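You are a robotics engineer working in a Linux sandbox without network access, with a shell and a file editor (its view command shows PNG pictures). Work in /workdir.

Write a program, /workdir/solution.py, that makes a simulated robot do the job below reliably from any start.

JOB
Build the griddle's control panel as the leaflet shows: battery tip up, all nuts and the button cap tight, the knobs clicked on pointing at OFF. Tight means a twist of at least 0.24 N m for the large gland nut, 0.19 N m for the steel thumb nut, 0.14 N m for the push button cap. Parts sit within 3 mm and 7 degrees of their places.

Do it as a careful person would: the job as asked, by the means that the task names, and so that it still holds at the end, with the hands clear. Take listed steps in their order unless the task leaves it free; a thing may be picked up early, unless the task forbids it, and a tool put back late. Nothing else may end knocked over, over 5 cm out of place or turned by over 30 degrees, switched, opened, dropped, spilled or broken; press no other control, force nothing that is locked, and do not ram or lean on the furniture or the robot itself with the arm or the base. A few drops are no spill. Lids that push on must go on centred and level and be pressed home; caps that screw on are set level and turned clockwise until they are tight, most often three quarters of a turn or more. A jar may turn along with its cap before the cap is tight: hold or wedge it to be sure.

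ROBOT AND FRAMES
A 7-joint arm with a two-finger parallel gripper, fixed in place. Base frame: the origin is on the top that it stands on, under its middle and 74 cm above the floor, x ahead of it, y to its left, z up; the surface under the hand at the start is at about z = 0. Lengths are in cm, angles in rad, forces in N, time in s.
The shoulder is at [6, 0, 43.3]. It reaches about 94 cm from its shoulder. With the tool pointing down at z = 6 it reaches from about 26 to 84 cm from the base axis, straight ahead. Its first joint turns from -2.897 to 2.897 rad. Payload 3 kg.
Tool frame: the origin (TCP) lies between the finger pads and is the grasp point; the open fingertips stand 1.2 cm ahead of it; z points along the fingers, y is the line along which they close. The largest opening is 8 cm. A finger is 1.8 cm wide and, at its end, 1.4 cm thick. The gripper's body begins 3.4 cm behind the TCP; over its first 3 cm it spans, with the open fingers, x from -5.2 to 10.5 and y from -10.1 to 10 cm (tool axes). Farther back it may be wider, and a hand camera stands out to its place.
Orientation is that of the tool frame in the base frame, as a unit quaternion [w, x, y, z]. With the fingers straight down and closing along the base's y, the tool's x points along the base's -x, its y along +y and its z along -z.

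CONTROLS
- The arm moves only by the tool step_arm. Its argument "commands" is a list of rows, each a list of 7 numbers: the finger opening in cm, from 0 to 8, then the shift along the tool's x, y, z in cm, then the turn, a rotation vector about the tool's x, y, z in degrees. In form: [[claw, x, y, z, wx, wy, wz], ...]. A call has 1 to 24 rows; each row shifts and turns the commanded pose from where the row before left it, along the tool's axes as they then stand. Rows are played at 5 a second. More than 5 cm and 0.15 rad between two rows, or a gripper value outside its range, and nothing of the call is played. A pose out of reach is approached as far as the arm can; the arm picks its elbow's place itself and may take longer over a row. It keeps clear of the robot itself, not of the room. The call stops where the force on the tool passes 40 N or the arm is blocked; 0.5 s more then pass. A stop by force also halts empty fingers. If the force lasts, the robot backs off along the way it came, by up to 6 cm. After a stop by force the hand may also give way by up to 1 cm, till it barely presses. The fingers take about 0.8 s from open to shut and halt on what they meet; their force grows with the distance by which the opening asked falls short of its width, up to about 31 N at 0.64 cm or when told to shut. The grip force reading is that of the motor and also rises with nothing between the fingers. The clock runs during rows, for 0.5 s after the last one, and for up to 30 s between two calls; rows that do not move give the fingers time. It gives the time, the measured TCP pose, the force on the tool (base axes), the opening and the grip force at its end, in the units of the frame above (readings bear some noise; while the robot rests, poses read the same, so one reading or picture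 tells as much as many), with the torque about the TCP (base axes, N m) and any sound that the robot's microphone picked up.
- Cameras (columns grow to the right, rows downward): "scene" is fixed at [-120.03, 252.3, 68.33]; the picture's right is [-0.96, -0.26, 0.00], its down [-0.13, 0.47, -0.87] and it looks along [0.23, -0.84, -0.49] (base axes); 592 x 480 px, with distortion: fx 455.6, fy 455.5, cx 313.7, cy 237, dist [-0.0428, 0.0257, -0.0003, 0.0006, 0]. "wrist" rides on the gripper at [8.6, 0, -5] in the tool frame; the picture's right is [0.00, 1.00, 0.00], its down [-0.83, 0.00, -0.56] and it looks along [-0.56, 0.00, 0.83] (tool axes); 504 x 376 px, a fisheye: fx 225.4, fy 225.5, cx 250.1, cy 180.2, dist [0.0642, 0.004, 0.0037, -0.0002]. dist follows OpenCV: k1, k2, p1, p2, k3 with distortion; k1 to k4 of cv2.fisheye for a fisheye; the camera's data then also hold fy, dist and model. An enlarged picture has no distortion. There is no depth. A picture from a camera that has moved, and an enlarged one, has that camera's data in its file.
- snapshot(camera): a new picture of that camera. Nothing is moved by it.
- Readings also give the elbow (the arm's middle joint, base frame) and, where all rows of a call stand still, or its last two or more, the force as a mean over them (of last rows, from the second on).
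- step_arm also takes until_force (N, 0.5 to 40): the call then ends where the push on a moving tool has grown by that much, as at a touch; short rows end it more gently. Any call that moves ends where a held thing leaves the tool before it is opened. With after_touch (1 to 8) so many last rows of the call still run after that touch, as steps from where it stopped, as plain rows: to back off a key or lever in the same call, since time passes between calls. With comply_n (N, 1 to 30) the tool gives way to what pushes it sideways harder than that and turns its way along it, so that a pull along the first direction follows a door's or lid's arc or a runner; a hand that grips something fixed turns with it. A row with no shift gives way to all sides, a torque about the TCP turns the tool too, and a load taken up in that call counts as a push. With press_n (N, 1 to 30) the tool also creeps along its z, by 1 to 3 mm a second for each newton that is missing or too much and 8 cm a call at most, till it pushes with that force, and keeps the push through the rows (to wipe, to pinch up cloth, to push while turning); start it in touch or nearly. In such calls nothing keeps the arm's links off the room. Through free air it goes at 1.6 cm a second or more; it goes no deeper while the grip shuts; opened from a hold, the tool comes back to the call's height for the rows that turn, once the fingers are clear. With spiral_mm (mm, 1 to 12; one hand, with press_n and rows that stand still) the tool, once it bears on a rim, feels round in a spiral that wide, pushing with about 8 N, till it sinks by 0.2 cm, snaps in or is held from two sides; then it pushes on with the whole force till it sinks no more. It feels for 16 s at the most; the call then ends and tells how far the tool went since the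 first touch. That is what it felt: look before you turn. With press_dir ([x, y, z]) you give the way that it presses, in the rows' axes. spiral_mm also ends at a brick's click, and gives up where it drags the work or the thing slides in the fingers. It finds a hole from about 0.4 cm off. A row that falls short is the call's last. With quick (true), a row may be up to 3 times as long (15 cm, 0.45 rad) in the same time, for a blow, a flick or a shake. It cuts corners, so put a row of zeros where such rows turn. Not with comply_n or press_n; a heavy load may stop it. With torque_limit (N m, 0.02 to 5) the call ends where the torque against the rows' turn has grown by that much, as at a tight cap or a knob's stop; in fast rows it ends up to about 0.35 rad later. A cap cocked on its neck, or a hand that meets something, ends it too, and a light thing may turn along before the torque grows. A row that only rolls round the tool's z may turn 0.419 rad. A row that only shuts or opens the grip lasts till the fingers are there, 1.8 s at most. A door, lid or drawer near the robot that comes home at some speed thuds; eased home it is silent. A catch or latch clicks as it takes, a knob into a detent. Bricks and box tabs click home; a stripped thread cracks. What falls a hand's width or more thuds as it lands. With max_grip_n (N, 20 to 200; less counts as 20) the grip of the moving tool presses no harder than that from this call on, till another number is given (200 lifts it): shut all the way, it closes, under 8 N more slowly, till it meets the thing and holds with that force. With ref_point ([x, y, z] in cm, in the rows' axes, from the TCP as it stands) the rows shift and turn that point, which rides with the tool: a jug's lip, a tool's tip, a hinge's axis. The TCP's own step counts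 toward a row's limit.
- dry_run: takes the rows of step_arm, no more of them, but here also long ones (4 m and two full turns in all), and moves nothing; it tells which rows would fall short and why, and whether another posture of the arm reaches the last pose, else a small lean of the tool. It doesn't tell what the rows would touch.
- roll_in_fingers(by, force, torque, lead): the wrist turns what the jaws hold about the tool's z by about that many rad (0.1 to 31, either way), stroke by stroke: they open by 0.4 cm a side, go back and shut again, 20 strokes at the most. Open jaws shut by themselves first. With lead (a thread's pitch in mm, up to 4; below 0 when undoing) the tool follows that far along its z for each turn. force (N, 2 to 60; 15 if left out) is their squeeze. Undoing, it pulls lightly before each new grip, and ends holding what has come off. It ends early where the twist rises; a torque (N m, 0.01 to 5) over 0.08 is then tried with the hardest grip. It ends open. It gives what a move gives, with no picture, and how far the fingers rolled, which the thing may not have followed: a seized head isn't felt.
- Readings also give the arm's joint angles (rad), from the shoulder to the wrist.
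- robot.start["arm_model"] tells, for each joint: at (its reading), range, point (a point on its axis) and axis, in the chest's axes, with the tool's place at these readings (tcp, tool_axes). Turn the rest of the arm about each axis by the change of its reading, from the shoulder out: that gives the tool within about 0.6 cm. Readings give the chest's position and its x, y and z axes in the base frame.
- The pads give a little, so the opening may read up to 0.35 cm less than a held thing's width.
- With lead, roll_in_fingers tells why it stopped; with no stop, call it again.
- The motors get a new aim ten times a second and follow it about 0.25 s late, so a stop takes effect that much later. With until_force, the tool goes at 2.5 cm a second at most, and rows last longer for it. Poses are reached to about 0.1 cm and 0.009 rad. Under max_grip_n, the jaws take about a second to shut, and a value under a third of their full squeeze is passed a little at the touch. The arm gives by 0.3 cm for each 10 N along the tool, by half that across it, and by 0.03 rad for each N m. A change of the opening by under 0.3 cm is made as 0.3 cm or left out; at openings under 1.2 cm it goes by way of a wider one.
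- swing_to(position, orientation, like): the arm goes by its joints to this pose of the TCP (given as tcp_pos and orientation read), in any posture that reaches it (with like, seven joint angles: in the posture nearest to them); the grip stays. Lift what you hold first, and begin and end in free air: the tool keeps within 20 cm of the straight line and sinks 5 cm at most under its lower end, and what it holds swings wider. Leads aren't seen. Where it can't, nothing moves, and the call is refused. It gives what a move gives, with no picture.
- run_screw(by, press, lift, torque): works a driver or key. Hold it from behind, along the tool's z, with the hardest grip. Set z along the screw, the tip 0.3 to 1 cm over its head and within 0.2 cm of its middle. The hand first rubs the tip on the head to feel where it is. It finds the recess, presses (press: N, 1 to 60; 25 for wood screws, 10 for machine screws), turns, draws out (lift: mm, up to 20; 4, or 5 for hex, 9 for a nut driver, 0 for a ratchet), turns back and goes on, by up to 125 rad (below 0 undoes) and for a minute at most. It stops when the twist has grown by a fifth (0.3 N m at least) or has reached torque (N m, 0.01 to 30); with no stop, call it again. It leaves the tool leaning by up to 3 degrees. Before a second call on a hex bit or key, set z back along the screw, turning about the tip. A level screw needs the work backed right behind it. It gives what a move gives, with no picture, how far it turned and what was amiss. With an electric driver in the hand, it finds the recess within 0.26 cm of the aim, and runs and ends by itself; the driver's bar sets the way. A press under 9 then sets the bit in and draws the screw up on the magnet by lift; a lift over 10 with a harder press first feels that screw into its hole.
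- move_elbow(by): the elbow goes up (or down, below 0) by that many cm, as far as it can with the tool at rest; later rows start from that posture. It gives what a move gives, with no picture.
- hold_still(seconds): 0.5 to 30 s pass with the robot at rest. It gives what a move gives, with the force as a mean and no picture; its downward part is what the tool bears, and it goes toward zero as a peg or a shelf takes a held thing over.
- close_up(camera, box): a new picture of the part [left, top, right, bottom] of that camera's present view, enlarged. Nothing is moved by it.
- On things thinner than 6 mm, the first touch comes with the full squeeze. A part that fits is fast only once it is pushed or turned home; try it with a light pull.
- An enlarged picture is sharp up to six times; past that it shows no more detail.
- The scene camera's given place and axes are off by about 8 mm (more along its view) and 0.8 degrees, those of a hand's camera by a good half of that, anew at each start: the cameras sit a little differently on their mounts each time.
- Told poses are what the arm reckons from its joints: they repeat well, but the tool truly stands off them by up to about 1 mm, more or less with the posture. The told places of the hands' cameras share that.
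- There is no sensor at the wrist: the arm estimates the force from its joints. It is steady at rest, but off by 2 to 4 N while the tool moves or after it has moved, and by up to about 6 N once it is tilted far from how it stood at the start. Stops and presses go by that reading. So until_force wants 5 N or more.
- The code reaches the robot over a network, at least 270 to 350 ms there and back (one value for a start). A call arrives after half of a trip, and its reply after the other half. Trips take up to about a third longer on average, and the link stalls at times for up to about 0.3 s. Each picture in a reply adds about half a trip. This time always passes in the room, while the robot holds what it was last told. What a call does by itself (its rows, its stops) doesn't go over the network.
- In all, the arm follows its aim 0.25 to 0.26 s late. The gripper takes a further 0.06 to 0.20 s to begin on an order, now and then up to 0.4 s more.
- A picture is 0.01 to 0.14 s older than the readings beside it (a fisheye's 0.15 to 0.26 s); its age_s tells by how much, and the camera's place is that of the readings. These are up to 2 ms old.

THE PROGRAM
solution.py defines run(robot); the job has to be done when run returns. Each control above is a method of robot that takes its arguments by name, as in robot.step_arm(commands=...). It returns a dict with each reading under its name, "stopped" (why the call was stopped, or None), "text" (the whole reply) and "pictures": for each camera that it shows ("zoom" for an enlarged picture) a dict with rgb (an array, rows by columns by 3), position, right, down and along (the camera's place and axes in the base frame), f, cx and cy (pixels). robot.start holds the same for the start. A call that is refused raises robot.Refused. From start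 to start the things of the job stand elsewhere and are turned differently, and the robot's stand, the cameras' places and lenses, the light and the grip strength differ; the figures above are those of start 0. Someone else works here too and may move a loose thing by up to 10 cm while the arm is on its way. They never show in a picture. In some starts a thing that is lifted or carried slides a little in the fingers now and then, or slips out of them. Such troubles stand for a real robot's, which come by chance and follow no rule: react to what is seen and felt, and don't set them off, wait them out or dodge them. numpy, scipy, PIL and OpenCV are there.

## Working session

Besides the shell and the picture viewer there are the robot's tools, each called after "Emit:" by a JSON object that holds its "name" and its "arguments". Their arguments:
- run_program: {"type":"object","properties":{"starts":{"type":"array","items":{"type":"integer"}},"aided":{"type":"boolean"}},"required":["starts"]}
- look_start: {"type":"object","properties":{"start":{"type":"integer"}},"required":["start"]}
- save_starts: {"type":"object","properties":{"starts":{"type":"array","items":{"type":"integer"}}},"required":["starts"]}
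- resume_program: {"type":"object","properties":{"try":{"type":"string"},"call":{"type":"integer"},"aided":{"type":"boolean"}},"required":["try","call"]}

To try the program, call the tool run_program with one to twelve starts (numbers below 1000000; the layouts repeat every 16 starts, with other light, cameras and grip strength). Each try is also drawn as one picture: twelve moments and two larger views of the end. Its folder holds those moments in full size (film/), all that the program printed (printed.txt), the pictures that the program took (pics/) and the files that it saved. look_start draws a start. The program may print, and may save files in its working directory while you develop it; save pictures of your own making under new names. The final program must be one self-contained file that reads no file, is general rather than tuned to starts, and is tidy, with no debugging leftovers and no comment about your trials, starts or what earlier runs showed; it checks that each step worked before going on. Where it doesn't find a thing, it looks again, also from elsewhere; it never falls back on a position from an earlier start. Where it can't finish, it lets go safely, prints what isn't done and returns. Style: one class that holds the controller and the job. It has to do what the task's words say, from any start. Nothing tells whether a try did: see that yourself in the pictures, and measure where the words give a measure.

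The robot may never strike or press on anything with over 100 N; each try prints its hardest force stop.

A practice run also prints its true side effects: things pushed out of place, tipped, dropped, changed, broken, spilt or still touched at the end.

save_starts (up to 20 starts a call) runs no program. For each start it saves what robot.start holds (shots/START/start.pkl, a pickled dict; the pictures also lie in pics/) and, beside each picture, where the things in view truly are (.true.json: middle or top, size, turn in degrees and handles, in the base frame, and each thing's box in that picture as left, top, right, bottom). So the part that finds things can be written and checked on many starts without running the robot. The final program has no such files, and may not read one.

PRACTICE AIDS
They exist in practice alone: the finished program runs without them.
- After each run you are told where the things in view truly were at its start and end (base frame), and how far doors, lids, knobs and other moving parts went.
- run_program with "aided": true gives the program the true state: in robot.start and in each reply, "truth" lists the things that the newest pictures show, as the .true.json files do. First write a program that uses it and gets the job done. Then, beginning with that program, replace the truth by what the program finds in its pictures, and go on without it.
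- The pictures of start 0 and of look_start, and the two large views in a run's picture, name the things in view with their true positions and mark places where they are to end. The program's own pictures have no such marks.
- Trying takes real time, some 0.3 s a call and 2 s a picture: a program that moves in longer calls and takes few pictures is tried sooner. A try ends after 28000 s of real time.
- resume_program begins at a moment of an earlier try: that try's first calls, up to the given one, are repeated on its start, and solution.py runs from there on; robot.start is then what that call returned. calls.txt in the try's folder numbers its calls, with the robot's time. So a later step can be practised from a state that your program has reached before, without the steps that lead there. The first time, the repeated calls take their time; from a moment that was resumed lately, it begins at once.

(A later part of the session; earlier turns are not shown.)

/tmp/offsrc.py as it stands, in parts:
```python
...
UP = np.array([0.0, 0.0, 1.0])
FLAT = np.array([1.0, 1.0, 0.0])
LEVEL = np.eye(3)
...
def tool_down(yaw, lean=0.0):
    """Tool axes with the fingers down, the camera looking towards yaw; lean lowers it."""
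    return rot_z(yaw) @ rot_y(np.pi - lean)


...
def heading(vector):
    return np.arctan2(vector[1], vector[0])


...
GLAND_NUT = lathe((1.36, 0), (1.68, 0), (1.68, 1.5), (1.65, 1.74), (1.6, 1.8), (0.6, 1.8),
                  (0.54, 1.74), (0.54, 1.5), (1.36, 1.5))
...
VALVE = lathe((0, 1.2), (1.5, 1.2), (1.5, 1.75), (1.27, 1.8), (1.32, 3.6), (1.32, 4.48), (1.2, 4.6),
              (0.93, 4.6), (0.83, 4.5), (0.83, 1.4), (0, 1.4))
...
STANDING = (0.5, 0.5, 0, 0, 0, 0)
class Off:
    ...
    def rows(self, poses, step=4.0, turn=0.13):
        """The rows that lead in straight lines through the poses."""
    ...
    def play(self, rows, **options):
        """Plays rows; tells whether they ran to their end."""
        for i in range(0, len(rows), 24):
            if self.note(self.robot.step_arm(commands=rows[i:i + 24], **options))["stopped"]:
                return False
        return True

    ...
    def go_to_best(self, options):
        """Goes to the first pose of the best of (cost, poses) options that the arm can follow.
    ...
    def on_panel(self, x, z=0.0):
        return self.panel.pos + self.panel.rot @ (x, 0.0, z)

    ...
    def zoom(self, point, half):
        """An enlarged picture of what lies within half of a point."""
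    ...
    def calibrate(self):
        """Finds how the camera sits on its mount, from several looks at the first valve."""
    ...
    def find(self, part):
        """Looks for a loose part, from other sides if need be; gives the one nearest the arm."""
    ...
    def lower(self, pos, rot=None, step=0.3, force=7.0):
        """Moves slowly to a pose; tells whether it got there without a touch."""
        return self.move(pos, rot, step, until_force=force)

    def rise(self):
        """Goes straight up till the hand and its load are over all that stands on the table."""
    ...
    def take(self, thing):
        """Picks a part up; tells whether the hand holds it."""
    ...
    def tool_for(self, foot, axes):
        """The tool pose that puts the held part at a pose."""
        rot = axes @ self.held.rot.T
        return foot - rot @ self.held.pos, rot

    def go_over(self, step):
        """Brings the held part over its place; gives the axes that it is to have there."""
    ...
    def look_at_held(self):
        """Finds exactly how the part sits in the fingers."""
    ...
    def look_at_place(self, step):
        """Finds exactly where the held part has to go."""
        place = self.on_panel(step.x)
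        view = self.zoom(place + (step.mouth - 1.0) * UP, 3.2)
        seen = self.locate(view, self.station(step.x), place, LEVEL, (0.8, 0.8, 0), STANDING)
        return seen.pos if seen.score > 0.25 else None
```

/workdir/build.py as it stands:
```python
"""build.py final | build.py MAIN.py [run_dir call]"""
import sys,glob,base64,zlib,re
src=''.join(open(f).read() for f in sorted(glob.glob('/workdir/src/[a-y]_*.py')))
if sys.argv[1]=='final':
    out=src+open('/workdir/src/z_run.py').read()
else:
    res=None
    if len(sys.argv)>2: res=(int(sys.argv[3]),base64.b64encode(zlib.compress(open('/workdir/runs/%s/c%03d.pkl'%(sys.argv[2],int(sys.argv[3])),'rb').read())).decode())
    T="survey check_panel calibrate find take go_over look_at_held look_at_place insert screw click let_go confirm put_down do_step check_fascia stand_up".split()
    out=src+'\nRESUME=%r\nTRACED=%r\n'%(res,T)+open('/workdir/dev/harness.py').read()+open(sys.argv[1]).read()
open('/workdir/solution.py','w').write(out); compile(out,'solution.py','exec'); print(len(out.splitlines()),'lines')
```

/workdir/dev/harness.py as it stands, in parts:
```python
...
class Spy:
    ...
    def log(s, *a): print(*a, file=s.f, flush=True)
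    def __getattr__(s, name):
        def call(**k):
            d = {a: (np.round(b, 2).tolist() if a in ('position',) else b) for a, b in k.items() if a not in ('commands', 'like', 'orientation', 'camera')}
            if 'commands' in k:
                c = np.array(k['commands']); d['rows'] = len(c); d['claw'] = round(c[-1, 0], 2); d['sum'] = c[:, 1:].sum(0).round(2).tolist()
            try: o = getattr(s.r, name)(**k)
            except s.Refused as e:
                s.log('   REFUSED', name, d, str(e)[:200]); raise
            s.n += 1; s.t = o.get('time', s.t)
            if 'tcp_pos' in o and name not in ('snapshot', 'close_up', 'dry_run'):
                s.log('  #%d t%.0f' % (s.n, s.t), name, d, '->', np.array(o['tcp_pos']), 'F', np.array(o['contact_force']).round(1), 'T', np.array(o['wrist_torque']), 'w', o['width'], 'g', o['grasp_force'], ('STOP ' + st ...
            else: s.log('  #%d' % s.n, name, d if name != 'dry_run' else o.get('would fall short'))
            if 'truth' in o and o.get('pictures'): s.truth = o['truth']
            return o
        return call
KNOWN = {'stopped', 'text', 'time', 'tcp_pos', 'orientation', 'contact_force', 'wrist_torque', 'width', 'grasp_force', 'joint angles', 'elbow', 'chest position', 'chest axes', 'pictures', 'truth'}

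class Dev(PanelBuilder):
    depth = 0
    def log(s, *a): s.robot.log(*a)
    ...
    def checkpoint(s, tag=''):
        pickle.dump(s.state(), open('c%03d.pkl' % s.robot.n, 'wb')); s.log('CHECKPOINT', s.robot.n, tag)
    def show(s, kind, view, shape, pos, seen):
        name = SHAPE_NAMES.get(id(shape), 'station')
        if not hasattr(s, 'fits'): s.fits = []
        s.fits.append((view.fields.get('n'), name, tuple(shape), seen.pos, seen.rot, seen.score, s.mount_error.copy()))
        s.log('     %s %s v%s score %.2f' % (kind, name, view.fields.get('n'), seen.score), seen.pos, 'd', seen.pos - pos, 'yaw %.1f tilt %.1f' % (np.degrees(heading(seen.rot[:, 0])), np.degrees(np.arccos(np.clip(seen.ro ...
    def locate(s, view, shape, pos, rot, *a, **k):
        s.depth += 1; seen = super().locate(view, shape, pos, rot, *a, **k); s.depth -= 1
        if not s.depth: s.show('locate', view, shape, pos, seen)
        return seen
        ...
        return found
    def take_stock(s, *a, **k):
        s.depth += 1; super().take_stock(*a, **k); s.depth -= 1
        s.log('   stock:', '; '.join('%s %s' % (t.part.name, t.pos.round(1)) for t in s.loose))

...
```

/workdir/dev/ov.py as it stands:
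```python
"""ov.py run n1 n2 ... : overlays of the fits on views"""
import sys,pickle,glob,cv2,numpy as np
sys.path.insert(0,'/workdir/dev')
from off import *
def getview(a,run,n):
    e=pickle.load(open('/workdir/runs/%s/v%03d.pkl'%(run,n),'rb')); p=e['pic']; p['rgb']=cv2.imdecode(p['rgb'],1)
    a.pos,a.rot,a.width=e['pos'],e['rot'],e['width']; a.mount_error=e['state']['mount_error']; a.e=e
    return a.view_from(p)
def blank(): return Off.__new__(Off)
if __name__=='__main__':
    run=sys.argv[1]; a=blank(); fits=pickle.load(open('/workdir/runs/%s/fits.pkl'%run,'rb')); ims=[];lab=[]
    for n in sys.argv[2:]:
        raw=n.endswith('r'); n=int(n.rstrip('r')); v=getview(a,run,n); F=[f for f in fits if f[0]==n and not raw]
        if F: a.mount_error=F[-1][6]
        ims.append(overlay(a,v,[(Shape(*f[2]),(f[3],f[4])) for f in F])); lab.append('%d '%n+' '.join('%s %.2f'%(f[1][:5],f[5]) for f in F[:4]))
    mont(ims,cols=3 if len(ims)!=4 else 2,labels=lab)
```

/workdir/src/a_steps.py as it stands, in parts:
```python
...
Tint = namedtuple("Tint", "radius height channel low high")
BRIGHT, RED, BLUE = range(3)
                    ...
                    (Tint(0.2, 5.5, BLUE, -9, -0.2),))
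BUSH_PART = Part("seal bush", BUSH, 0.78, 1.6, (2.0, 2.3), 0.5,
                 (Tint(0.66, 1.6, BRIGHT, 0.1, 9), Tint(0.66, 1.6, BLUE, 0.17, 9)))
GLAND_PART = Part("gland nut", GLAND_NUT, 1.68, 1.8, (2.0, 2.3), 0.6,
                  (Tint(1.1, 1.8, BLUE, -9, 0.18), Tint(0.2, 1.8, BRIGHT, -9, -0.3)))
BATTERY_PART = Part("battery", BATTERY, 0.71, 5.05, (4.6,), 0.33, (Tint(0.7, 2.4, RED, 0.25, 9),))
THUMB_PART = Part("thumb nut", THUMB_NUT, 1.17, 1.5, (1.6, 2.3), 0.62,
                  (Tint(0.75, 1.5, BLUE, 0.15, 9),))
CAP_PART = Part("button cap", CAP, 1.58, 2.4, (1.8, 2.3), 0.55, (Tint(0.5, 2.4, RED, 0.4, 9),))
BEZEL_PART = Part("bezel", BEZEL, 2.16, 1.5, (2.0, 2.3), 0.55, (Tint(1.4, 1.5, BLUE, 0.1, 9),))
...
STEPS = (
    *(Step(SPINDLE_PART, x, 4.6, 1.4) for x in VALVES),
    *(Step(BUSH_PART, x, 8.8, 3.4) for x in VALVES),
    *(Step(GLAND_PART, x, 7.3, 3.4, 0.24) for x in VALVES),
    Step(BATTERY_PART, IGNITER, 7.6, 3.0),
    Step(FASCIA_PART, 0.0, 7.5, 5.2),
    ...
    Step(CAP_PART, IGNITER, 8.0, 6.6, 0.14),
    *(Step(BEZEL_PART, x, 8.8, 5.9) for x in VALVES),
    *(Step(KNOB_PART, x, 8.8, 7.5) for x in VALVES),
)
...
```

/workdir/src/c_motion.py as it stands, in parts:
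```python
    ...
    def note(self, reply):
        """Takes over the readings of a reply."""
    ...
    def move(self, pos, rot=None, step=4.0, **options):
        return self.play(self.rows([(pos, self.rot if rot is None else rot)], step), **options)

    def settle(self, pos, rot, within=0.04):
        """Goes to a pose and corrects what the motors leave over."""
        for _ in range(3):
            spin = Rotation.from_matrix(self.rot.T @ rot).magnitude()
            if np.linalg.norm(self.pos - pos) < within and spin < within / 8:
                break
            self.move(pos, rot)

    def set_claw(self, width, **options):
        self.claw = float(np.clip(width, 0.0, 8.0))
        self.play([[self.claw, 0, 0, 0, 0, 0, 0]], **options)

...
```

```bash
cd /workdir; cat > t.py <<'E'
from dev.ov import *
a=blank()
np.set_printoptions(precision=3)
for f in sorted(glob.glob('runs/012_start1/v*.pkl')):
    v=getview(a,'012_start1',int(f[-7:-4]))
    print(f[-7:-4],v.tool_pos-(v.pos-v.tool_rot@(8.6,0,-5.02)), end=' | ')
E
python t.py
python - <<'E'
import re
p='/workdir/dev/harness.py'; s=open(p).read()
i=s.index("    def __getattr__(s, name):"); j=s.index("KNOWN = ")
s=s[:i]+'''    def __getattr__(s, name):
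        def call(**k):
            d = ' '.join('%s=%s' % (a[:5], b if not isinstance(b, float) else round(b, 2)) for a, b in k.items() if a not in ('commands', 'like', 'orientation', 'camera', 'position', 'box'))
            if 'commands' in k:
                c = np.array(k['commands']); m = c[:, 1:].sum(0); d += ' %dr c%.1f [%.2f %.2f %.2f %.0fd]' % (len(c), c[-1, 0], *m[:3], m[5])
            try: o = getattr(s.r, name)(**k)
            except s.Refused as e:
                s.log('   REFUSED', name, d, str(e)[:120]); raise
            s.n += 1; s.t = o.get('time', s.t); s.last = o
            if name == 'swing_to' and not o['stopped']: s.log('  #%d swing %.1f %.1f %.1f' % (s.n, *o['tcp_pos']))
            elif name not in ('snapshot', 'close_up', 'dry_run'):
                extra = {a: str(b)[:150] for a, b in o.items() if a not in KNOWN and not a.startswith('joints allow') and not a.startswith('stopped in') and a != 'mean force'}
                s.log('  #%d t%.0f %s %s > %.2f %.2f %.2f F %.0f %.0f %.1f Tz %.2f w%.2f' % (s.n, s.t, name[:4], d.strip(), *o['tcp_pos'], *o['contact_force'], o['wrist_torque'][2], o['width']), ('STOP ' + str(o['stopped'])[8:90]) if o['stopped'] else '', extra or '')
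            elif name == 'dry_run' and o.get('would fall short'): s.log('  #%d short' % s.n, str(o['would fall short'])[:150])
            if 'truth' in o and o.get('pictures'): s.truth = o['truth']
            return o
        return call
'''+s[j:]
s=s.replace("""s.log('     %s %s v%s score %.2f' % (kind, name, view.fields.get('n'), seen.score), seen.pos, 'd', seen.pos - pos, 'yaw %.1f tilt %.1f' % (np.degrees(heading(seen.rot[:, 0])), np.degrees(np.arccos(np.clip(seen.rot[2, 2], -1, 1)))))""",
"""s.log('     %s %s v%s s%.2f %.2f %.2f %.2f d %.2f %.2f %.2f' % (kind, name, view.fields.get('n'), seen.score, *seen.pos, *(seen.pos - pos)), 'yaw %.1f tilt %.1f' % (np.degrees(heading(seen.rot[:, 0])), np.degrees(np.arccos(np.clip(seen.rot[2, 2], -1, 1)))))""")
s=s.replace("""    def take_stock(s""","""    def calibrate(s):
        s.depth += 1; r = super().calibrate(); s.depth -= 1; s.log('   calibrate', r, s.mount_error.round(3).tolist()); return r
    def take_stock(s""")
open(p,'w').write(s)
p='/workdir/build.py'; s=open(p).read(); s=s.replace("check_panel calibrate ","check_panel "); open(p,'w').write(s)
E
cat > dev/e2.py <<'E'

def main(a):
    np.set_printoptions(precision=3)
    place = a.on_panel(0.0); rot = tool_down(0.8); p0 = place + 13 * UP
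    a.go_to_best([(0, [(p0, rot)])])
    def look(tag):
        v = a.zoom(place + 4 * UP, 3); o = a.robot.last
        seen = a.locate(v, VALVE, place, LEVEL, (0.4, 0.4, 0), STANDING)
        print(tag, 'read', a.pos - p0, 'again', np.array(o.get('tcp_pos', a.pos)) - a.pos, 'cam', v.pos - rot @ (8.6, 0, -5.02) - p0, 'valve', (seen.pos - place)[:2])
    look('swing')
    for row in ([0,0,0],[0,0,0],[0,0,1],[0,0,-1],[0,0,1],[0,0,-1],[1,0,0],[-1,0,0],[0,0,3],[0,0,-3]):
        a.play([[8.0, *row, 0, 0, 0]]); look(str(row))
E
python build.py dev/e2.py 012_start1 30
```

```text
003 [ 0.032  0.044 -0.006] | 005 [-0.024  0.055  0.031] | 007 [0.03  0.053 0.009] | 009 [-0.006  0.082  0.016] | 012 [-0.044  0.035 -0.035] | 014 [ 0.01   0.075 -0.006] | 016 [ 0.014  0.091 -0.033] | 018 [-0.007  0.054 -0.007] | 020 [-0.067  0.045  0.047] | 022 [-0.049  0.055  0.004] | 024 [ 0.005  0.057 -0.003] | 026 [-0.004  0.047 -0.001] | 028 [-0.014  0.042  0.017] | 030 [ 0.055  0.055 -0.024] | 032 [0.05  0.048 0.002] | 033 [0.04  0.078 0.012] | 037 [-0.003  0.046  0.013] | 048 [-0.018  0.095  0.029] | 049 [-0.018  0.095  0.019] | 053 [0.009 0.069 0.013] | 057 [-0.006  0.036  0.046] | 059 [ 0.03   0.091 -0.047] | 060 [ 0.02   0.091 -0.047] | 064 [0.022 0.091 0.001] | 075 [-0.057  0.036  0.043] | 076 [-0.057  0.036  0.033] | 080 [-0.043  0.049 -0.011] | 084 [-0.013  0.059  0.009] | 086 [-0.011  0.07   0.041] | 087 [-0.011  0.07   0.051] | 091 [0.029 0.097 0.014] | 102 [-0.003  0.038 -0.037] | 103 [ 0.007  0.038 -0.037] | 107 [-0.024  0.063  0.019] | 111 [-0.014  0.04   0.024] | 113 [ 0.017  0.064 -0.001] | 114 [0.017 0.054 0.009] | 118 [ 0.     0.057 -0.026] | 129 [-0.057  0.017 -0.056] | 130 [-0.057  0.017 -0.066] | 133 [-0.008  0.052 -0.016] | 138 [-0.024  0.032  0.014] | 1237 lines
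```

Emit:
{"name": "resume_program", "arguments": {"try": "012_start1", "call": 30}}

```text
start 1: the program ran to its end; ended at 101 s after 22 calls; force stops 0; side effects: none; picture: runs/013_start1/film.png
truly, at the start (base frame, cm): gas manifold middle [24.1, 25.6, 4.0], turned -80.0 degrees; black fascia panel middle [37.3, 25.0, 0.7], turned -92.0 degrees; brass valve spindle middle [38.0, 61.0, 4.1], turned -90.0 degrees; white seal bush middle [17.7, 55.3, 1.2], turned 140.0 degrees; chrome bezel middle [30.9, -1.4, 1.2], turned -23.0 degrees; brass valve spindle middle [38.0, 49.0, 4.1], turned -90.0 degrees; white seal bush middle [29.1, 46.9, 1.2], turned 44.0 degrees; chrome bezel middle [29.0, -9.5, 1.2], turned -90.0 degrees; red igniter battery middle [38.0, 55.0, 2.9], turned -90.0 degrees; large gland nut middle [22.4, 62.9, 1.3], turned -33.0 degrees; steel thumb nut middle [20.7, 1.5, 1.2], turned -90.0 degrees; burner knob middle [37.7, -0.5, 1.8], turned -90.0 degrees; large gland nut middle [21.9, 47.3, 1.3], turned -30.0 degrees; steel thumb nut middle [20.7, -4.7, 1.2], turned -90.0 degrees; burner knob middle [39.2, -13.5, 1.8], turned 3.0 degrees; push button cap middle [22.5, -13.8, 1.6], turned -161.0 degrees
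truly, at the end (base frame, cm): gas manifold middle [24.1, 25.6, 4.0], turned -80.0 degrees; black fascia panel middle [37.3, 25.0, 0.7], turned -92.0 degrees; brass valve spindle middle [38.0, 61.0, 4.1], turned -90.0 degrees; white seal bush middle [17.7, 55.3, 1.2], turned 140.0 degrees; chrome bezel middle [30.9, -1.4, 1.2], turned -23.0 degrees; brass valve spindle middle [38.0, 49.0, 4.1], turned -90.0 degrees; white seal bush middle [29.1, 46.9, 1.2], turned 44.0 degrees; red igniter battery middle [38.0, 55.0, 2.9], turned -90.0 degrees; large gland nut middle [22.4, 62.9, 1.3], turned -33.0 degrees; burner knob middle [37.7, -0.5, 1.8], turned -90.0 degrees; large gland nut middle [21.9, 47.3, 1.3], turned -30.0 degrees; burner knob middle [39.2, -13.5, 1.8], turned 3.0 degrees; control panel leaflet middle [56.4, 27.0, 13.3], turned -89.0 degrees; valve part tray middle [29.5, 55.0, 0.8], turned -90.0 degrees; knob tray middle [29.5, -5.0, 0.7], turned -90.0 degrees; sausage roller frame middle [20.5, 22.5, -25.3], turned -90.0 degrees
swing read [-0.029 -0.029  0.01 ] again [0. 0. 0.] cam [-0.017 -0.12   0.04 ] valve [0.002 0.075]
[0, 0, 0] read [ 0.001 -0.019  0.02 ] again [0. 0. 0.] cam [-0.007 -0.12   0.04 ] valve [-0.015  0.061]
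[0, 0, 0] read [ 0.001 -0.019  0.02 ] again [0. 0. 0.] cam [-0.007 -0.12   0.04 ] valve [-0.016  0.06 ]
[0, 0, 1] read [ 0.021 -0.019 -0.99 ] again [0. 0. 0.] cam [ 0.003 -0.11  -0.98 ] valve [-0.024  0.053]
[0, 0, -1] read [0.001 0.001 0.05 ] again [0. 0. 0.] cam [-0.007 -0.1   -0.   ] valve [-0.025  0.062]
[0, 0, 1] read [-0.009  0.021 -0.98 ] again [0. 0. 0.] cam [ 0.023 -0.08  -0.97 ] valve [-0.002  0.049]
[0, 0, -1] read [0.081 0.001 0.07 ] again [0. 0. 0.] cam [ 0.043 -0.1    0.02 ] valve [-0.033  0.045]
[1, 0, 0] read [-0.689 -0.669  0.02 ] again [0. 0. 0.] cam [-0.667 -0.76   0.01 ] valve [0.016 0.04 ]
[-1, 0, 0] read [-0.039 -0.029  0.02 ] again [0. 0. 0.] cam [-0.027 -0.11   0.03 ] valve [0.001 0.072]
[0, 0, 3] read [-0.019 -0.009 -3.01 ] again [0. 0. 0.] cam [-0.007 -0.08  -3.01 ] valve [-0.021  0.052]
[0, 0, -3] read [ 0.051 -0.039  0.05 ] again [0. 0. 0.] cam [ 0.083 -0.12   0.03 ] valve [0.005 0.053]
calls 52 time 100 cpu 3
```

```bash
cd /workdir; python - <<'E'
p='src/a_steps.py'; s=open(p).read()
s=s.replace('GLAND_NUT, 1.68, 1.8, (2.0, 2.3), 0.6,','GLAND_NUT, 1.68, 1.8, (2.25,), 0.68,').replace('(1.6, 2.3), 0.62','(1.6, 2.3), 0.72')
s=s.replace('0.55, (Tint(0.5, 2.4, RED, 0.4, 9),))','0.58,\n                (Tint(0.5, 2.4, RED, 0.4, 9), Tint(1.25, 1.9, BLUE, 0.1, 9)))')
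s=s.replace('(2.0, 2.3), 0.5,\n','(2.2,), 0.5,\n')
s=s.replace("x, 4.6, 1.4)","x, 4.6, 1.8)").replace("x, 8.8, 3.4)","x, 9.2, 3.8)").replace("x, 7.3, 3.4, 0.24","x, 7.7, 3.8, 0.24").replace("x, 8.8, 5.9","x, 9.2, 5.9").replace("x, 8.8, 7.5","x, 9.2, 7.5")
open(p,'w').write(s)
p='src/c_motion.py'; s=open(p).read()
i=s.index("    def settle("); j=s.index("    def set_claw")
s=s[:i]+'''    def settle(self, pos, rot):
        """Goes to a pose and corrects what the motors leave over."""
        self.move(pos, rot)
        if np.linalg.norm(self.pos - pos) > 0.09:
            self.move(pos, rot)

'''+s[j:]
open(p,'w').write(s)
E
cat > dev/e3.py <<'E'

def main(a):
    a.loose = [t for t in a.loose if t.part is not CAP_PART]
    for k, step in enumerate(STEPS[4:6]):
        for _ in range(3):
            if a.take(a.find(step.part)): break
        axes = a.go_over(step)
        a.look_at_held(); place = a.look_at_place(step); a.checkpoint('over')
        a.settle(*a.tool_for(place + (step.mouth + 0.5) * UP, axes))
        ok = a.lower(*a.tool_for(place + 3.7 * UP, axes), step=0.25)
        foot = lambda: a.pos + a.rot @ a.held.pos - place
        print(step.part.name, ok, 'foot', foot(), a.force); a.checkpoint('down')
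        if k == 0:
            for i in range(3):
                o = a.note(a.robot.roll_in_fingers(by=6.3, torque=0.32, lead=1.5, force=25)); print(o['text'][-900:], foot())
                if 'twist' in o['text']: break
        else:
            for j in range(4):
                for i in range(6):
                    a.play([[0, 0, 0, 0.005, 0, 0, 15]] * 2, torque_limit=0.3); print(j, i, foot(), a.force, a.torque, a.reply['stopped'])
                    if a.reply['stopped']: break
                else:
                    a.set_claw(4.2); a.play([[4.2, 0, 0, 0, 0, 0, -22.5]] * 8); a.set_claw(0); continue
                break
        a.set_claw(2 * step.part.radius + 1.0); a.held = None; a.done.append(step)
        a.rise(); v = a.zoom(place + 6 * UP, 4.0); a.locate(v, step.part.shape, place + step.seat * UP, LEVEL, (0, 0, 1), (0.03, 0.03, 0.5, 0, 0, 0)); a.checkpoint('done')
E
python build.py dev/e3.py 012_start1 138
```

```text
1250 lines
```

Emit:
{"name": "resume_program", "arguments": {"try": "012_start1", "call": 138, "aided": true}}

```text
start 1: the program ran to its end; ended at 465 s after 92 calls; force stops 0; side effects: none; picture: runs/014_start1/film.png
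truly, at the start (base frame, cm): gas manifold middle [24.1, 25.6, 4.0], turned -80.0 degrees; black fascia panel middle [37.3, 25.0, 0.7], turned -92.0 degrees; brass valve spindle middle [38.0, 61.0, 4.1], turned -90.0 degrees; white seal bush middle [17.7, 55.3, 1.2], turned 140.0 degrees; chrome bezel middle [30.9, -1.4, 1.2], turned -23.0 degrees; brass valve spindle middle [38.0, 49.0, 4.1], turned -90.0 degrees; white seal bush middle [29.1, 46.9, 1.2], turned 44.0 degrees; chrome bezel middle [29.0, -9.5, 1.2], turned -90.0 degrees; red igniter battery middle [38.0, 55.0, 2.9], turned -90.0 degrees; large gland nut middle [22.4, 62.9, 1.3], turned -33.0 degrees; steel thumb nut middle [20.7, 1.5, 1.2], turned -90.0 degrees; burner knob middle [37.7, -0.5, 1.8], turned -90.0 degrees; large gland nut middle [21.9, 47.3, 1.3], turned -30.0 degrees; steel thumb nut middle [20.7, -4.7, 1.2], turned -90.0 degrees; burner knob middle [39.2, -13.5, 1.8], turned 3.0 degrees; push button cap middle [22.5, -13.8, 1.6], turned -161.0 degrees
truly, at the end (base frame, cm): gas manifold middle [24.2, 25.6, 4.0], turned -80.0 degrees; black fascia panel middle [37.3, 25.0, 0.7], turned -92.0 degrees; brass valve spindle middle [25.1, 18.4, 5.5], turned 116.0 degrees; white seal bush middle [25.1, 18.4, 4.6], turned 1.0 degrees; chrome bezel middle [30.9, -1.4, 1.2], turned -23.0 degrees; brass valve spindle middle [23.9, 25.5, 5.5], turned 55.0 degrees; chrome bezel middle [29.0, -9.5, 1.2], turned -90.0 degrees; large gland nut middle [25.1, 18.4, 5.0], turned 82.0 degrees; steel thumb nut middle [20.7, 1.5, 1.2], turned -90.0 degrees; burner knob middle [37.7, -0.5, 1.8], turned -90.0 degrees; large gland nut middle [23.9, 25.5, 4.9], turned 89.0 degrees; steel thumb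 nut middle [20.7, -4.7, 1.2], turned -90.0 degrees; push button cap middle [22.5, -13.8, 1.6], turned -161.0 degrees; knob tray middle [29.5, -5.0, 0.7], turned -90.0 degrees; control panel leaflet middle [56.4, 27.0, 13.3], turned -89.0 degrees; burner tray middle [20.5, -7.0, -14.4], turned -90.0 degrees
, 25.54, 6.58]
orientation: [-0.001, -0.441, 0.897, -0.002]
contact_force: [0.1, -1.0, 1.1]
mean force: [-0.01, -1.14, 0.55]
wrist_torque: [0.16, 0.15, 0.01]
width: 5.04
grasp_force: 0.0
joint angles: [0.084, 0.637, 0.518, 2.632, -1.758, 0.311, 1.365]
elbow: [30.1, 6.11, 64.38]
chest position: [0.01, -0.02, 43.3]
chest axes: [[1.0, 0.0, 0.0], [0.0, 1.0, 0.0], [0.0, 0.0, 1.0]]
fingers rolled: 6.301
strokes: 3 [0.09 0.15 4.4 ]
time: 369.2
tcp_pos: [23.94, 25.55, 6.4]
orientation: [-0.001, -0.434, 0.901, -0.005]
contact_force: [1.1, 0.2, 0.3]
mean force: [1.2, 0.16, 0.35]
wrist_torque: [0.01, 0.22, -0.07]
width: 4.99
grasp_force: 0.0
joint angles: [0.045, 0.656, 0.552, 2.63, -1.761, 0.344, 1.375]
elbow: [30.59, 5.5, 63.99]
chest position: [0.01, -0.02, 43.3]
chest axes: [[1.0, 0.0, 0.0], [0.0, 1.0, 0.0], [0.0, 0.0, 1.0]]
fingers rolled: 6.301
strokes: 3 [0.09 0.14 4.22]
gland nut False foot [0.02 0.04 4.54] [ 1.5 -1.2  0.9]
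0 0 [-0.02  0.01  4.53] [ 2.8 -0.9 -0.5] [0.06 0.1  0.1 ] None
0 1 [-0.06 -0.    4.52] [0.6 0.1 0.7] [-0.1   0.17 -0.06] None
0 2 [-0.11  0.    4.5 ] [ 0.5 -1.   0.7] [0.05 0.13 0.01] None
0 3 [-0.15  0.03  4.49] [ 0.5 -0.3  1. ] [-0.04  0.27 -0.11] None
0 4 [-0.17  0.09  4.47] [0.4 0.4 1.8] [-0.01  0.21  0.09] None
0 5 [-0.15  0.15  4.46] [ 1.   1.  -0.3] [-0.01  0.06 -0.06] None
1 0 [-0.07  0.    4.44] [1.3 0.1 0.3] [-0.05  0.21 -0.04] None
1 1 [-0.11  0.03  4.42] [-0.1  0.   1.2] [0.  0.1 0. ] None
1 2 [-0.12  0.06  4.41] [0.2 1.2 0.2] [-0.02  0.03 -0.02] None
1 3 [-0.11  0.09  4.4 ] [1.  0.4 2. ] [-0.02  0.21 -0.04] None
1 4 [-0.09  0.13  4.39] [ 1.3 -0.4  4.4] [ 0.08  0.21 -0.05] None
1 5 [-0.06  0.14  4.37] [0.1 0.9 5.6] [ 0.08  0.01 -0.11] None
2 0 [-0.09  0.01  4.36] [0.8 0.5 1.6] [ 0.15  0.06 -0.01] None
2 1 [-0.12  0.03  4.34] [1.1 0.9 4.3] [-0.09  0.16 -0.09] None
2 2 [-0.13  0.07  4.33] [0.6 1.7 4.5] [ 0.14  0.19 -0.11] None
2 3 [-0.13  0.1   4.32] [-0.1  4.3  3.7] [-0.1  -0.09  0.01] None
2 4 [-0.1   0.13  4.3 ] [-0.2  0.7  4.5] [0.03 0.1  0.  ] None
2 5 [-0.06  0.14  4.29] [-0.3  0.6  6.9] [-0.08 -0.03 -0.02] None
3 0 [-0.09 -0.01  4.2 ] [ 0.4 -0.3  2.6] [-0.12  0.    0.07] None
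3 1 [-0.11  0.01  4.19] [ 0.5 -1.3  2.4] [ 0.03 -0.15 -0.07] None
3 2 [-0.12  0.05  4.18] [ 0.1  1.6 -1. ] [ 0.02  0.12 -0.09] None
3 3 [-0.12  0.08  4.16] [-0.6  0.8  1.7] [ 0.14 -0.04  0.1 ] None
3 4 [-0.1   0.12  4.15] [-0.2  0.1  1.6] [-0.39 -0.04 -0.03] None
3 5 [-0.07  0.13  4.14] [1.1 0.1 0.8] [ 0.17  0.03 -0.02] None
calls 226 time 465 cpu 11
```

```bash
cd /workdir; grep -n -E "roll|STOP|locate (GL|st)|CHECK" runs/014_start1/log.txt | cut -c1-250; tail -3 runs/014_start1/calls.txt; python dev/ov.py 014_start1 $(grep -E "locate (GL|st)" runs/014_start1/log.txt | sed 's/.* v\([0-9]*\) .*/\1/' | tail -6)
```

```text
12:     locate GLAND_NUT v145 s0.75 21.89 47.14 0.40 d 0.06 0.06 0.00 yaw 0.0 tilt 0.0
28:     locate GLAND_NUT v156 s0.69 23.95 25.41 11.95 d -0.05 -0.07 0.09 yaw -125.6 tilt 0.5
31:     locate station v157 s0.72 23.95 25.50 0.00 d 0.01 0.04 0.00 yaw 0.0 tilt 0.0
33:CHECKPOINT 157 over
36:  #160 t291 step until=7.0 18r c0.0 [0.01 -0.01 4.49 0d] > 24.05 25.68 6.74 F 0 0 0.7 Tz -0.01 w3.26 STOP in row 16: the force on the tool changed by as much as was asked; the commanded po 
37:CHECKPOINT 160 down
38:  #161 t311 roll by=6.3 torqu=0.32 lead=1.5 force=25 > 23.96 25.59 6.64 F 1 -0 -0.2 Tz -0.01 w5.06  {'fingers rolled': '6.301', 'strokes': '3'}
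39:  #162 t340 roll by=6.3 torqu=0.32 lead=1.5 force=25 > 23.95 25.54 6.58 F 0 -1 1.1 Tz 0.01 w5.04  {'fingers rolled': '6.301', 'strokes': '3'}
40:  #163 t369 roll by=6.3 torqu=0.32 lead=1.5 force=25 > 23.94 25.55 6.40 F 1 0 0.3 Tz -0.07 w4.99  {'fingers rolled': '6.301', 'strokes': '3'}
43:     locate GLAND_NUT v166 s0.51 23.96 25.48 3.98 d 0.00 -0.03 0.18 yaw -0.0 tilt 0.0
44:CHECKPOINT 166 done
54:     locate GLAND_NUT v173 s0.71 22.47 62.73 0.40 d -0.04 0.04 0.00 yaw -0.0 tilt 0.0
70:     locate GLAND_NUT v184 s0.68 25.21 18.31 12.00 d 0.02 -0.07 0.09 yaw -170.2 tilt 0.4
73:     locate station v185 s0.70 25.21 18.35 0.00 d 0.04 -0.03 0.00 yaw -0.0 tilt 0.0
75:CHECKPOINT 185 over
77:  #187 t410 step until=7.0 19r c0.0 [0.02 -0.01 4.51 0d] > 25.21 18.46 6.67 F 2 -1 0.9 Tz 0.01 w3.17 STOP in row 17: the force on the tool changed by as much as was asked; the commanded po 
78:CHECKPOINT 187 down
117:     locate GLAND_NUT v226 s0.56 25.22 18.32 4.11 d 0.01 -0.03 0.31 yaw 0.0 tilt 0.0
118:CHECKPOINT 226 done
224 463.3 s step_arm
225 464.8 s step_arm
226 465.1 s close_up
```

View /workdir/m.png

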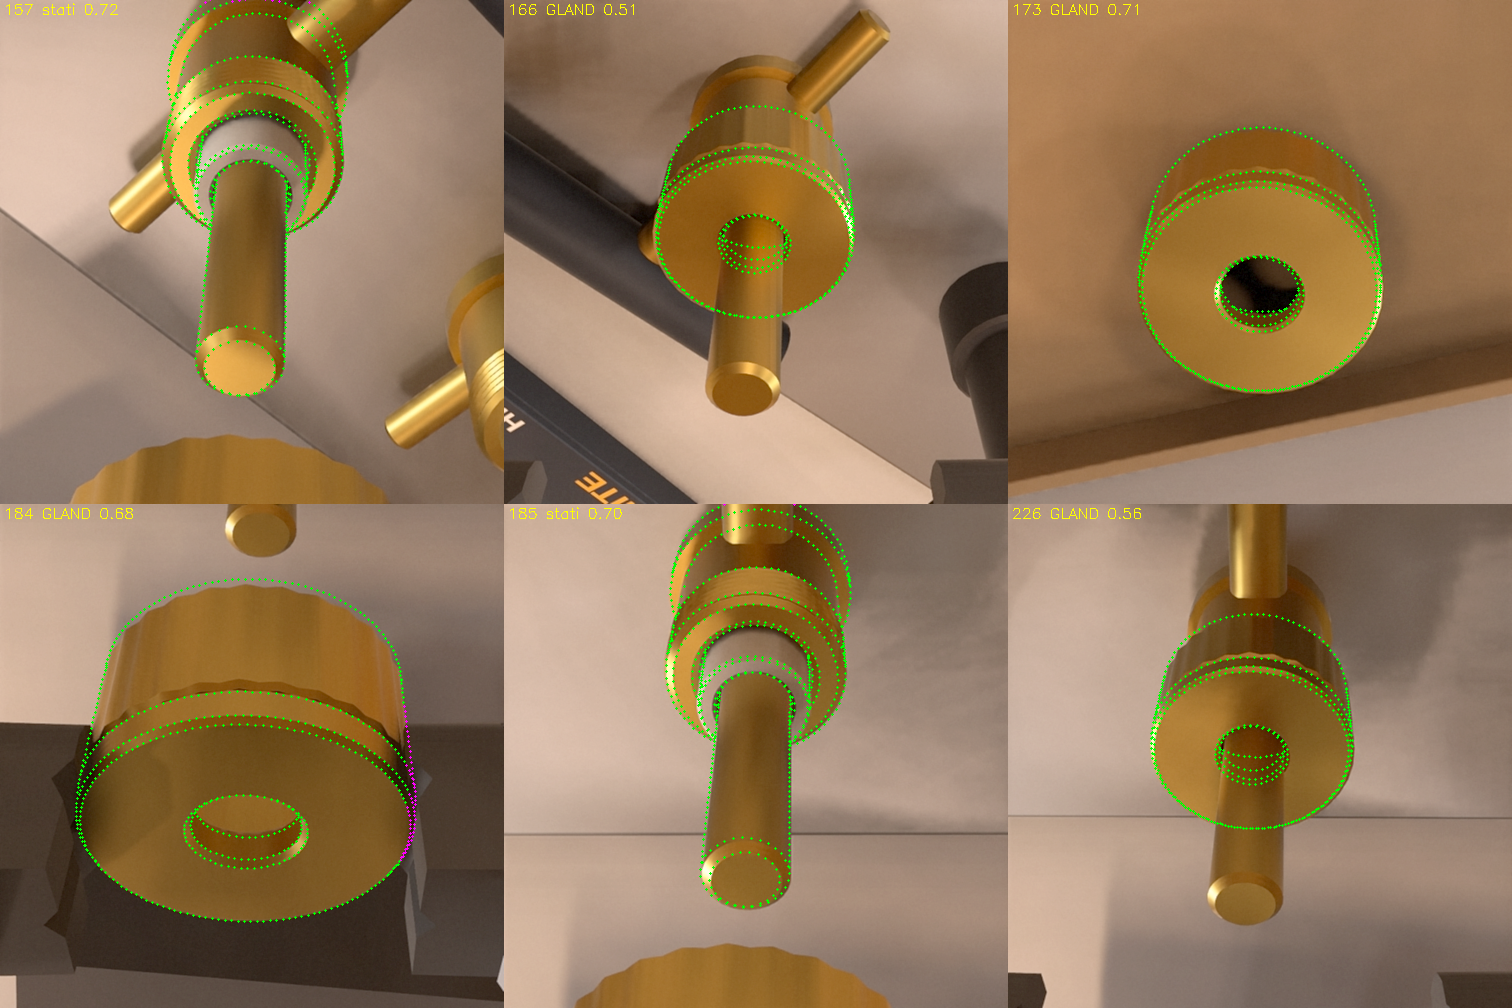

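```bash
cd /workdir; cat > dev/e4.py <<'E'

def main(a):
    for k, (place, z) in enumerate(((np.array([25.21, 18.35, 0]), 4.11), (np.array([23.95, 25.5, 0]), 3.98))):
        y0 = 1.2
        poses = [(place + 12 * UP, tool_down(y0))] + [(place + 6.2 * UP, tool_down(y0 - t)) for t in (0, 1, 2, 3.1)]
        print(a.go_to_best([(0, poses)]) is not None); a.set_claw(4.3)
        a.lower(place + (z + 2.15) * UP, tool_down(y0))
        if k == 1:
            for i in range(3):
                o = a.note(a.robot.roll_in_fingers(by=6.3, torque=0.32, lead=1.9, force=25)); print({a: b for a, b in o.items() if a not in KNOWN}, o['stopped'], a.pos)
                if o['fingers rolled'] < 6: break
        else:
          for j in range(5):
            a.set_claw(0); t0 = a.torque[2]
            ok = a.play([[0, 0, 0, 0.008, 0, 0, 15]] * 12, torque_limit=0.3); print(j, a.pos, a.force, t0, a.torque, 'yaw %.1f' % np.degrees(y0 - heading(-a.rot[:, 0])), a.reply['stopped'])
            if not ok:
                for i in range(14):
                    a.play([[0, 0, 0, 0.0, 0, 0, 3]]); print('   ', a.force, a.torque, 'yaw %.1f' % np.degrees(y0 - heading(-a.rot[:, 0])), a.width, {a: b for a, b in a.reply.items() if a not in KNOWN and 'joints' not in a})
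                    if i in (4, 9): a.zoom(place + 5 * UP, 5)
                break
            a.set_claw(4.3); a.play(a.rows([(place * FLAT + a.pos[2] * UP, tool_down(y0 - t)) for t in (2, 1, 0)], turn=0.14))
        a.set_claw(4.3)
        a.rise(); v = a.zoom(place + 6 * UP, 4.0); print(a.locate(v, GLAND_NUT, place + 3.8 * UP, LEVEL, (0, 0, 1), (0.3, 0.3, 0.5, 0, 0, 0)).pos); a.checkpoint('done')
E
python build.py dev/e4.py 014_start1 226
```

```text
1247 lines
```

Emit:
{"name": "resume_program", "arguments": {"try": "014_start1", "call": 226, "aided": true}}

```text
start 1: the program ran to its end; ended at 549 s after 43 calls; force stops 0; side effects: none; picture: runs/015_start1/film.png
truly, at the start (base frame, cm): gas manifold middle [24.1, 25.6, 4.0], turned -80.0 degrees; black fascia panel middle [37.3, 25.0, 0.7], turned -92.0 degrees; brass valve spindle middle [38.0, 61.0, 4.1], turned -90.0 degrees; white seal bush middle [17.7, 55.3, 1.2], turned 140.0 degrees; chrome bezel middle [30.9, -1.4, 1.2], turned -23.0 degrees; brass valve spindle middle [38.0, 49.0, 4.1], turned -90.0 degrees; white seal bush middle [29.1, 46.9, 1.2], turned 44.0 degrees; chrome bezel middle [29.0, -9.5, 1.2], turned -90.0 degrees; red igniter battery middle [38.0, 55.0, 2.9], turned -90.0 degrees; large gland nut middle [22.4, 62.9, 1.3], turned -33.0 degrees; steel thumb nut middle [20.7, 1.5, 1.2], turned -90.0 degrees; burner knob middle [37.7, -0.5, 1.8], turned -90.0 degrees; large gland nut middle [21.9, 47.3, 1.3], turned -30.0 degrees; steel thumb nut middle [20.7, -4.7, 1.2], turned -90.0 degrees; burner knob middle [39.2, -13.5, 1.8], turned 3.0 degrees; push button cap middle [22.5, -13.8, 1.6], turned -161.0 degrees
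truly, at the end (base frame, cm): gas manifold middle [24.2, 25.5, 4.0], turned -80.0 degrees; black fascia panel middle [37.3, 25.0, 0.7], turned -92.0 degrees; brass valve spindle middle [25.2, 18.4, 5.5], turned 116.0 degrees; brass valve spindle middle [23.9, 25.5, 5.5], turned 55.0 degrees; white seal bush middle [23.9, 25.5, 4.6], turned -69.0 degrees; red igniter battery middle [38.0, 54.9, 2.9], turned -90.0 degrees; large gland nut middle [25.2, 18.4, 4.9], turned 60.0 degrees; burner knob middle [37.7, -0.5, 1.8], turned -90.0 degrees; large gland nut middle [23.9, 25.5, 4.9], turned 80.0 degrees; control panel leaflet middle [56.4, 27.0, 13.3], turned -89.0 degrees; valve part tray middle [29.5, 54.9, 0.8], turned -90.0 degrees; knob tray middle [29.5, -5.0, 0.7], turned -90.0 degrees; sausage roller frame middle [20.5, 22.5, -25.3], turned -90.0 degrees; small cooking plate middle [21.6, 57.5, -13.6], turned -90.0 degrees; long wind guard middle [34.7, 57.5, -11.7], turned -90.0 degrees; camp grill plate tray middle [20.5, 57.5, -14.4], turned -90.0 degrees
True
0 [25.17 18.45  6.15] [-3.2  3.6  6. ] -0.1 [-0.04 -0.12 -0.02] yaw 180.1 None
1 [25.15 18.46  5.98] [0.2 3.8 2.4] 0.04 [ 0.06  0.13 -0.16] yaw 179.9 None
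2 [25.12 18.31  5.88] [ 0.9  0.3 -1.4] 0.13 [ 0.02 -0.08  0.16] yaw 12.8 stopped in row 3: the torque grew by the amount asked; the commanded pose is now the measured one
    [ 0.4 -1.  -1. ] [0.1  0.04 0.09] yaw 15.5 3.34 {}
    [-0.4 -0.8  0.4] [0.09 0.04 0.01] yaw 18.4 3.31 {}
    [ 0.1  0.2 -0.9] [0.06 0.11 0.09] yaw 21.7 3.26 {}
    [ 0.3 -0.3  1.8] [ 0.03  0.07 -0.04] yaw 24.7 3.24 {}
    [0.3 0.4 0.6] [-0.14  0.12  0.19] yaw 27.4 3.19 {}
    [-0.2  1.8 -0.3] [-0.26 -0.03  0.19] yaw 30.5 3.19 {}
    [-0.2  0.7  0.3] [-0.05  0.1   0.33] yaw 33.5 3.19 {}
    [ 0.5 -1.3  1.9] [0.21 0.22 0.16] yaw 36.5 3.19 {}
    [ 0.4 -0.4  0.2] [-0.13 -0.11  0.42] yaw 39.2 3.19 {}
    [ 0.4 -1.  -0.2] [-0.02  0.02  0.47] yaw 41.8 3.19 {}
    [-2.8 -1.2 -0.2] [0.11 0.06 0.33] yaw 45.1 3.22 {}
    [-4.9  0.5  0.4] [-0.06 -0.05  0.35] yaw 48.2 3.24 {}
    [-0.5  1.8  1.3] [ 0.04 -0.16  0.36] yaw 50.9 3.29 {}
    [-1.   2.2  0.2] [0.01 0.06 0.23] yaw 54.2 3.31 {}
[25.12 18.32  4.11]
True
{'mean force': [-0.38, -1.09, 0.13], 'fingers rolled': 0.367, 'strokes': 2} the twist at the wrist rose to the torque asked for [23.97 25.53  6.2 ]
[23.96 25.46  3.96]
calls 269 time 548 cpu 2
```

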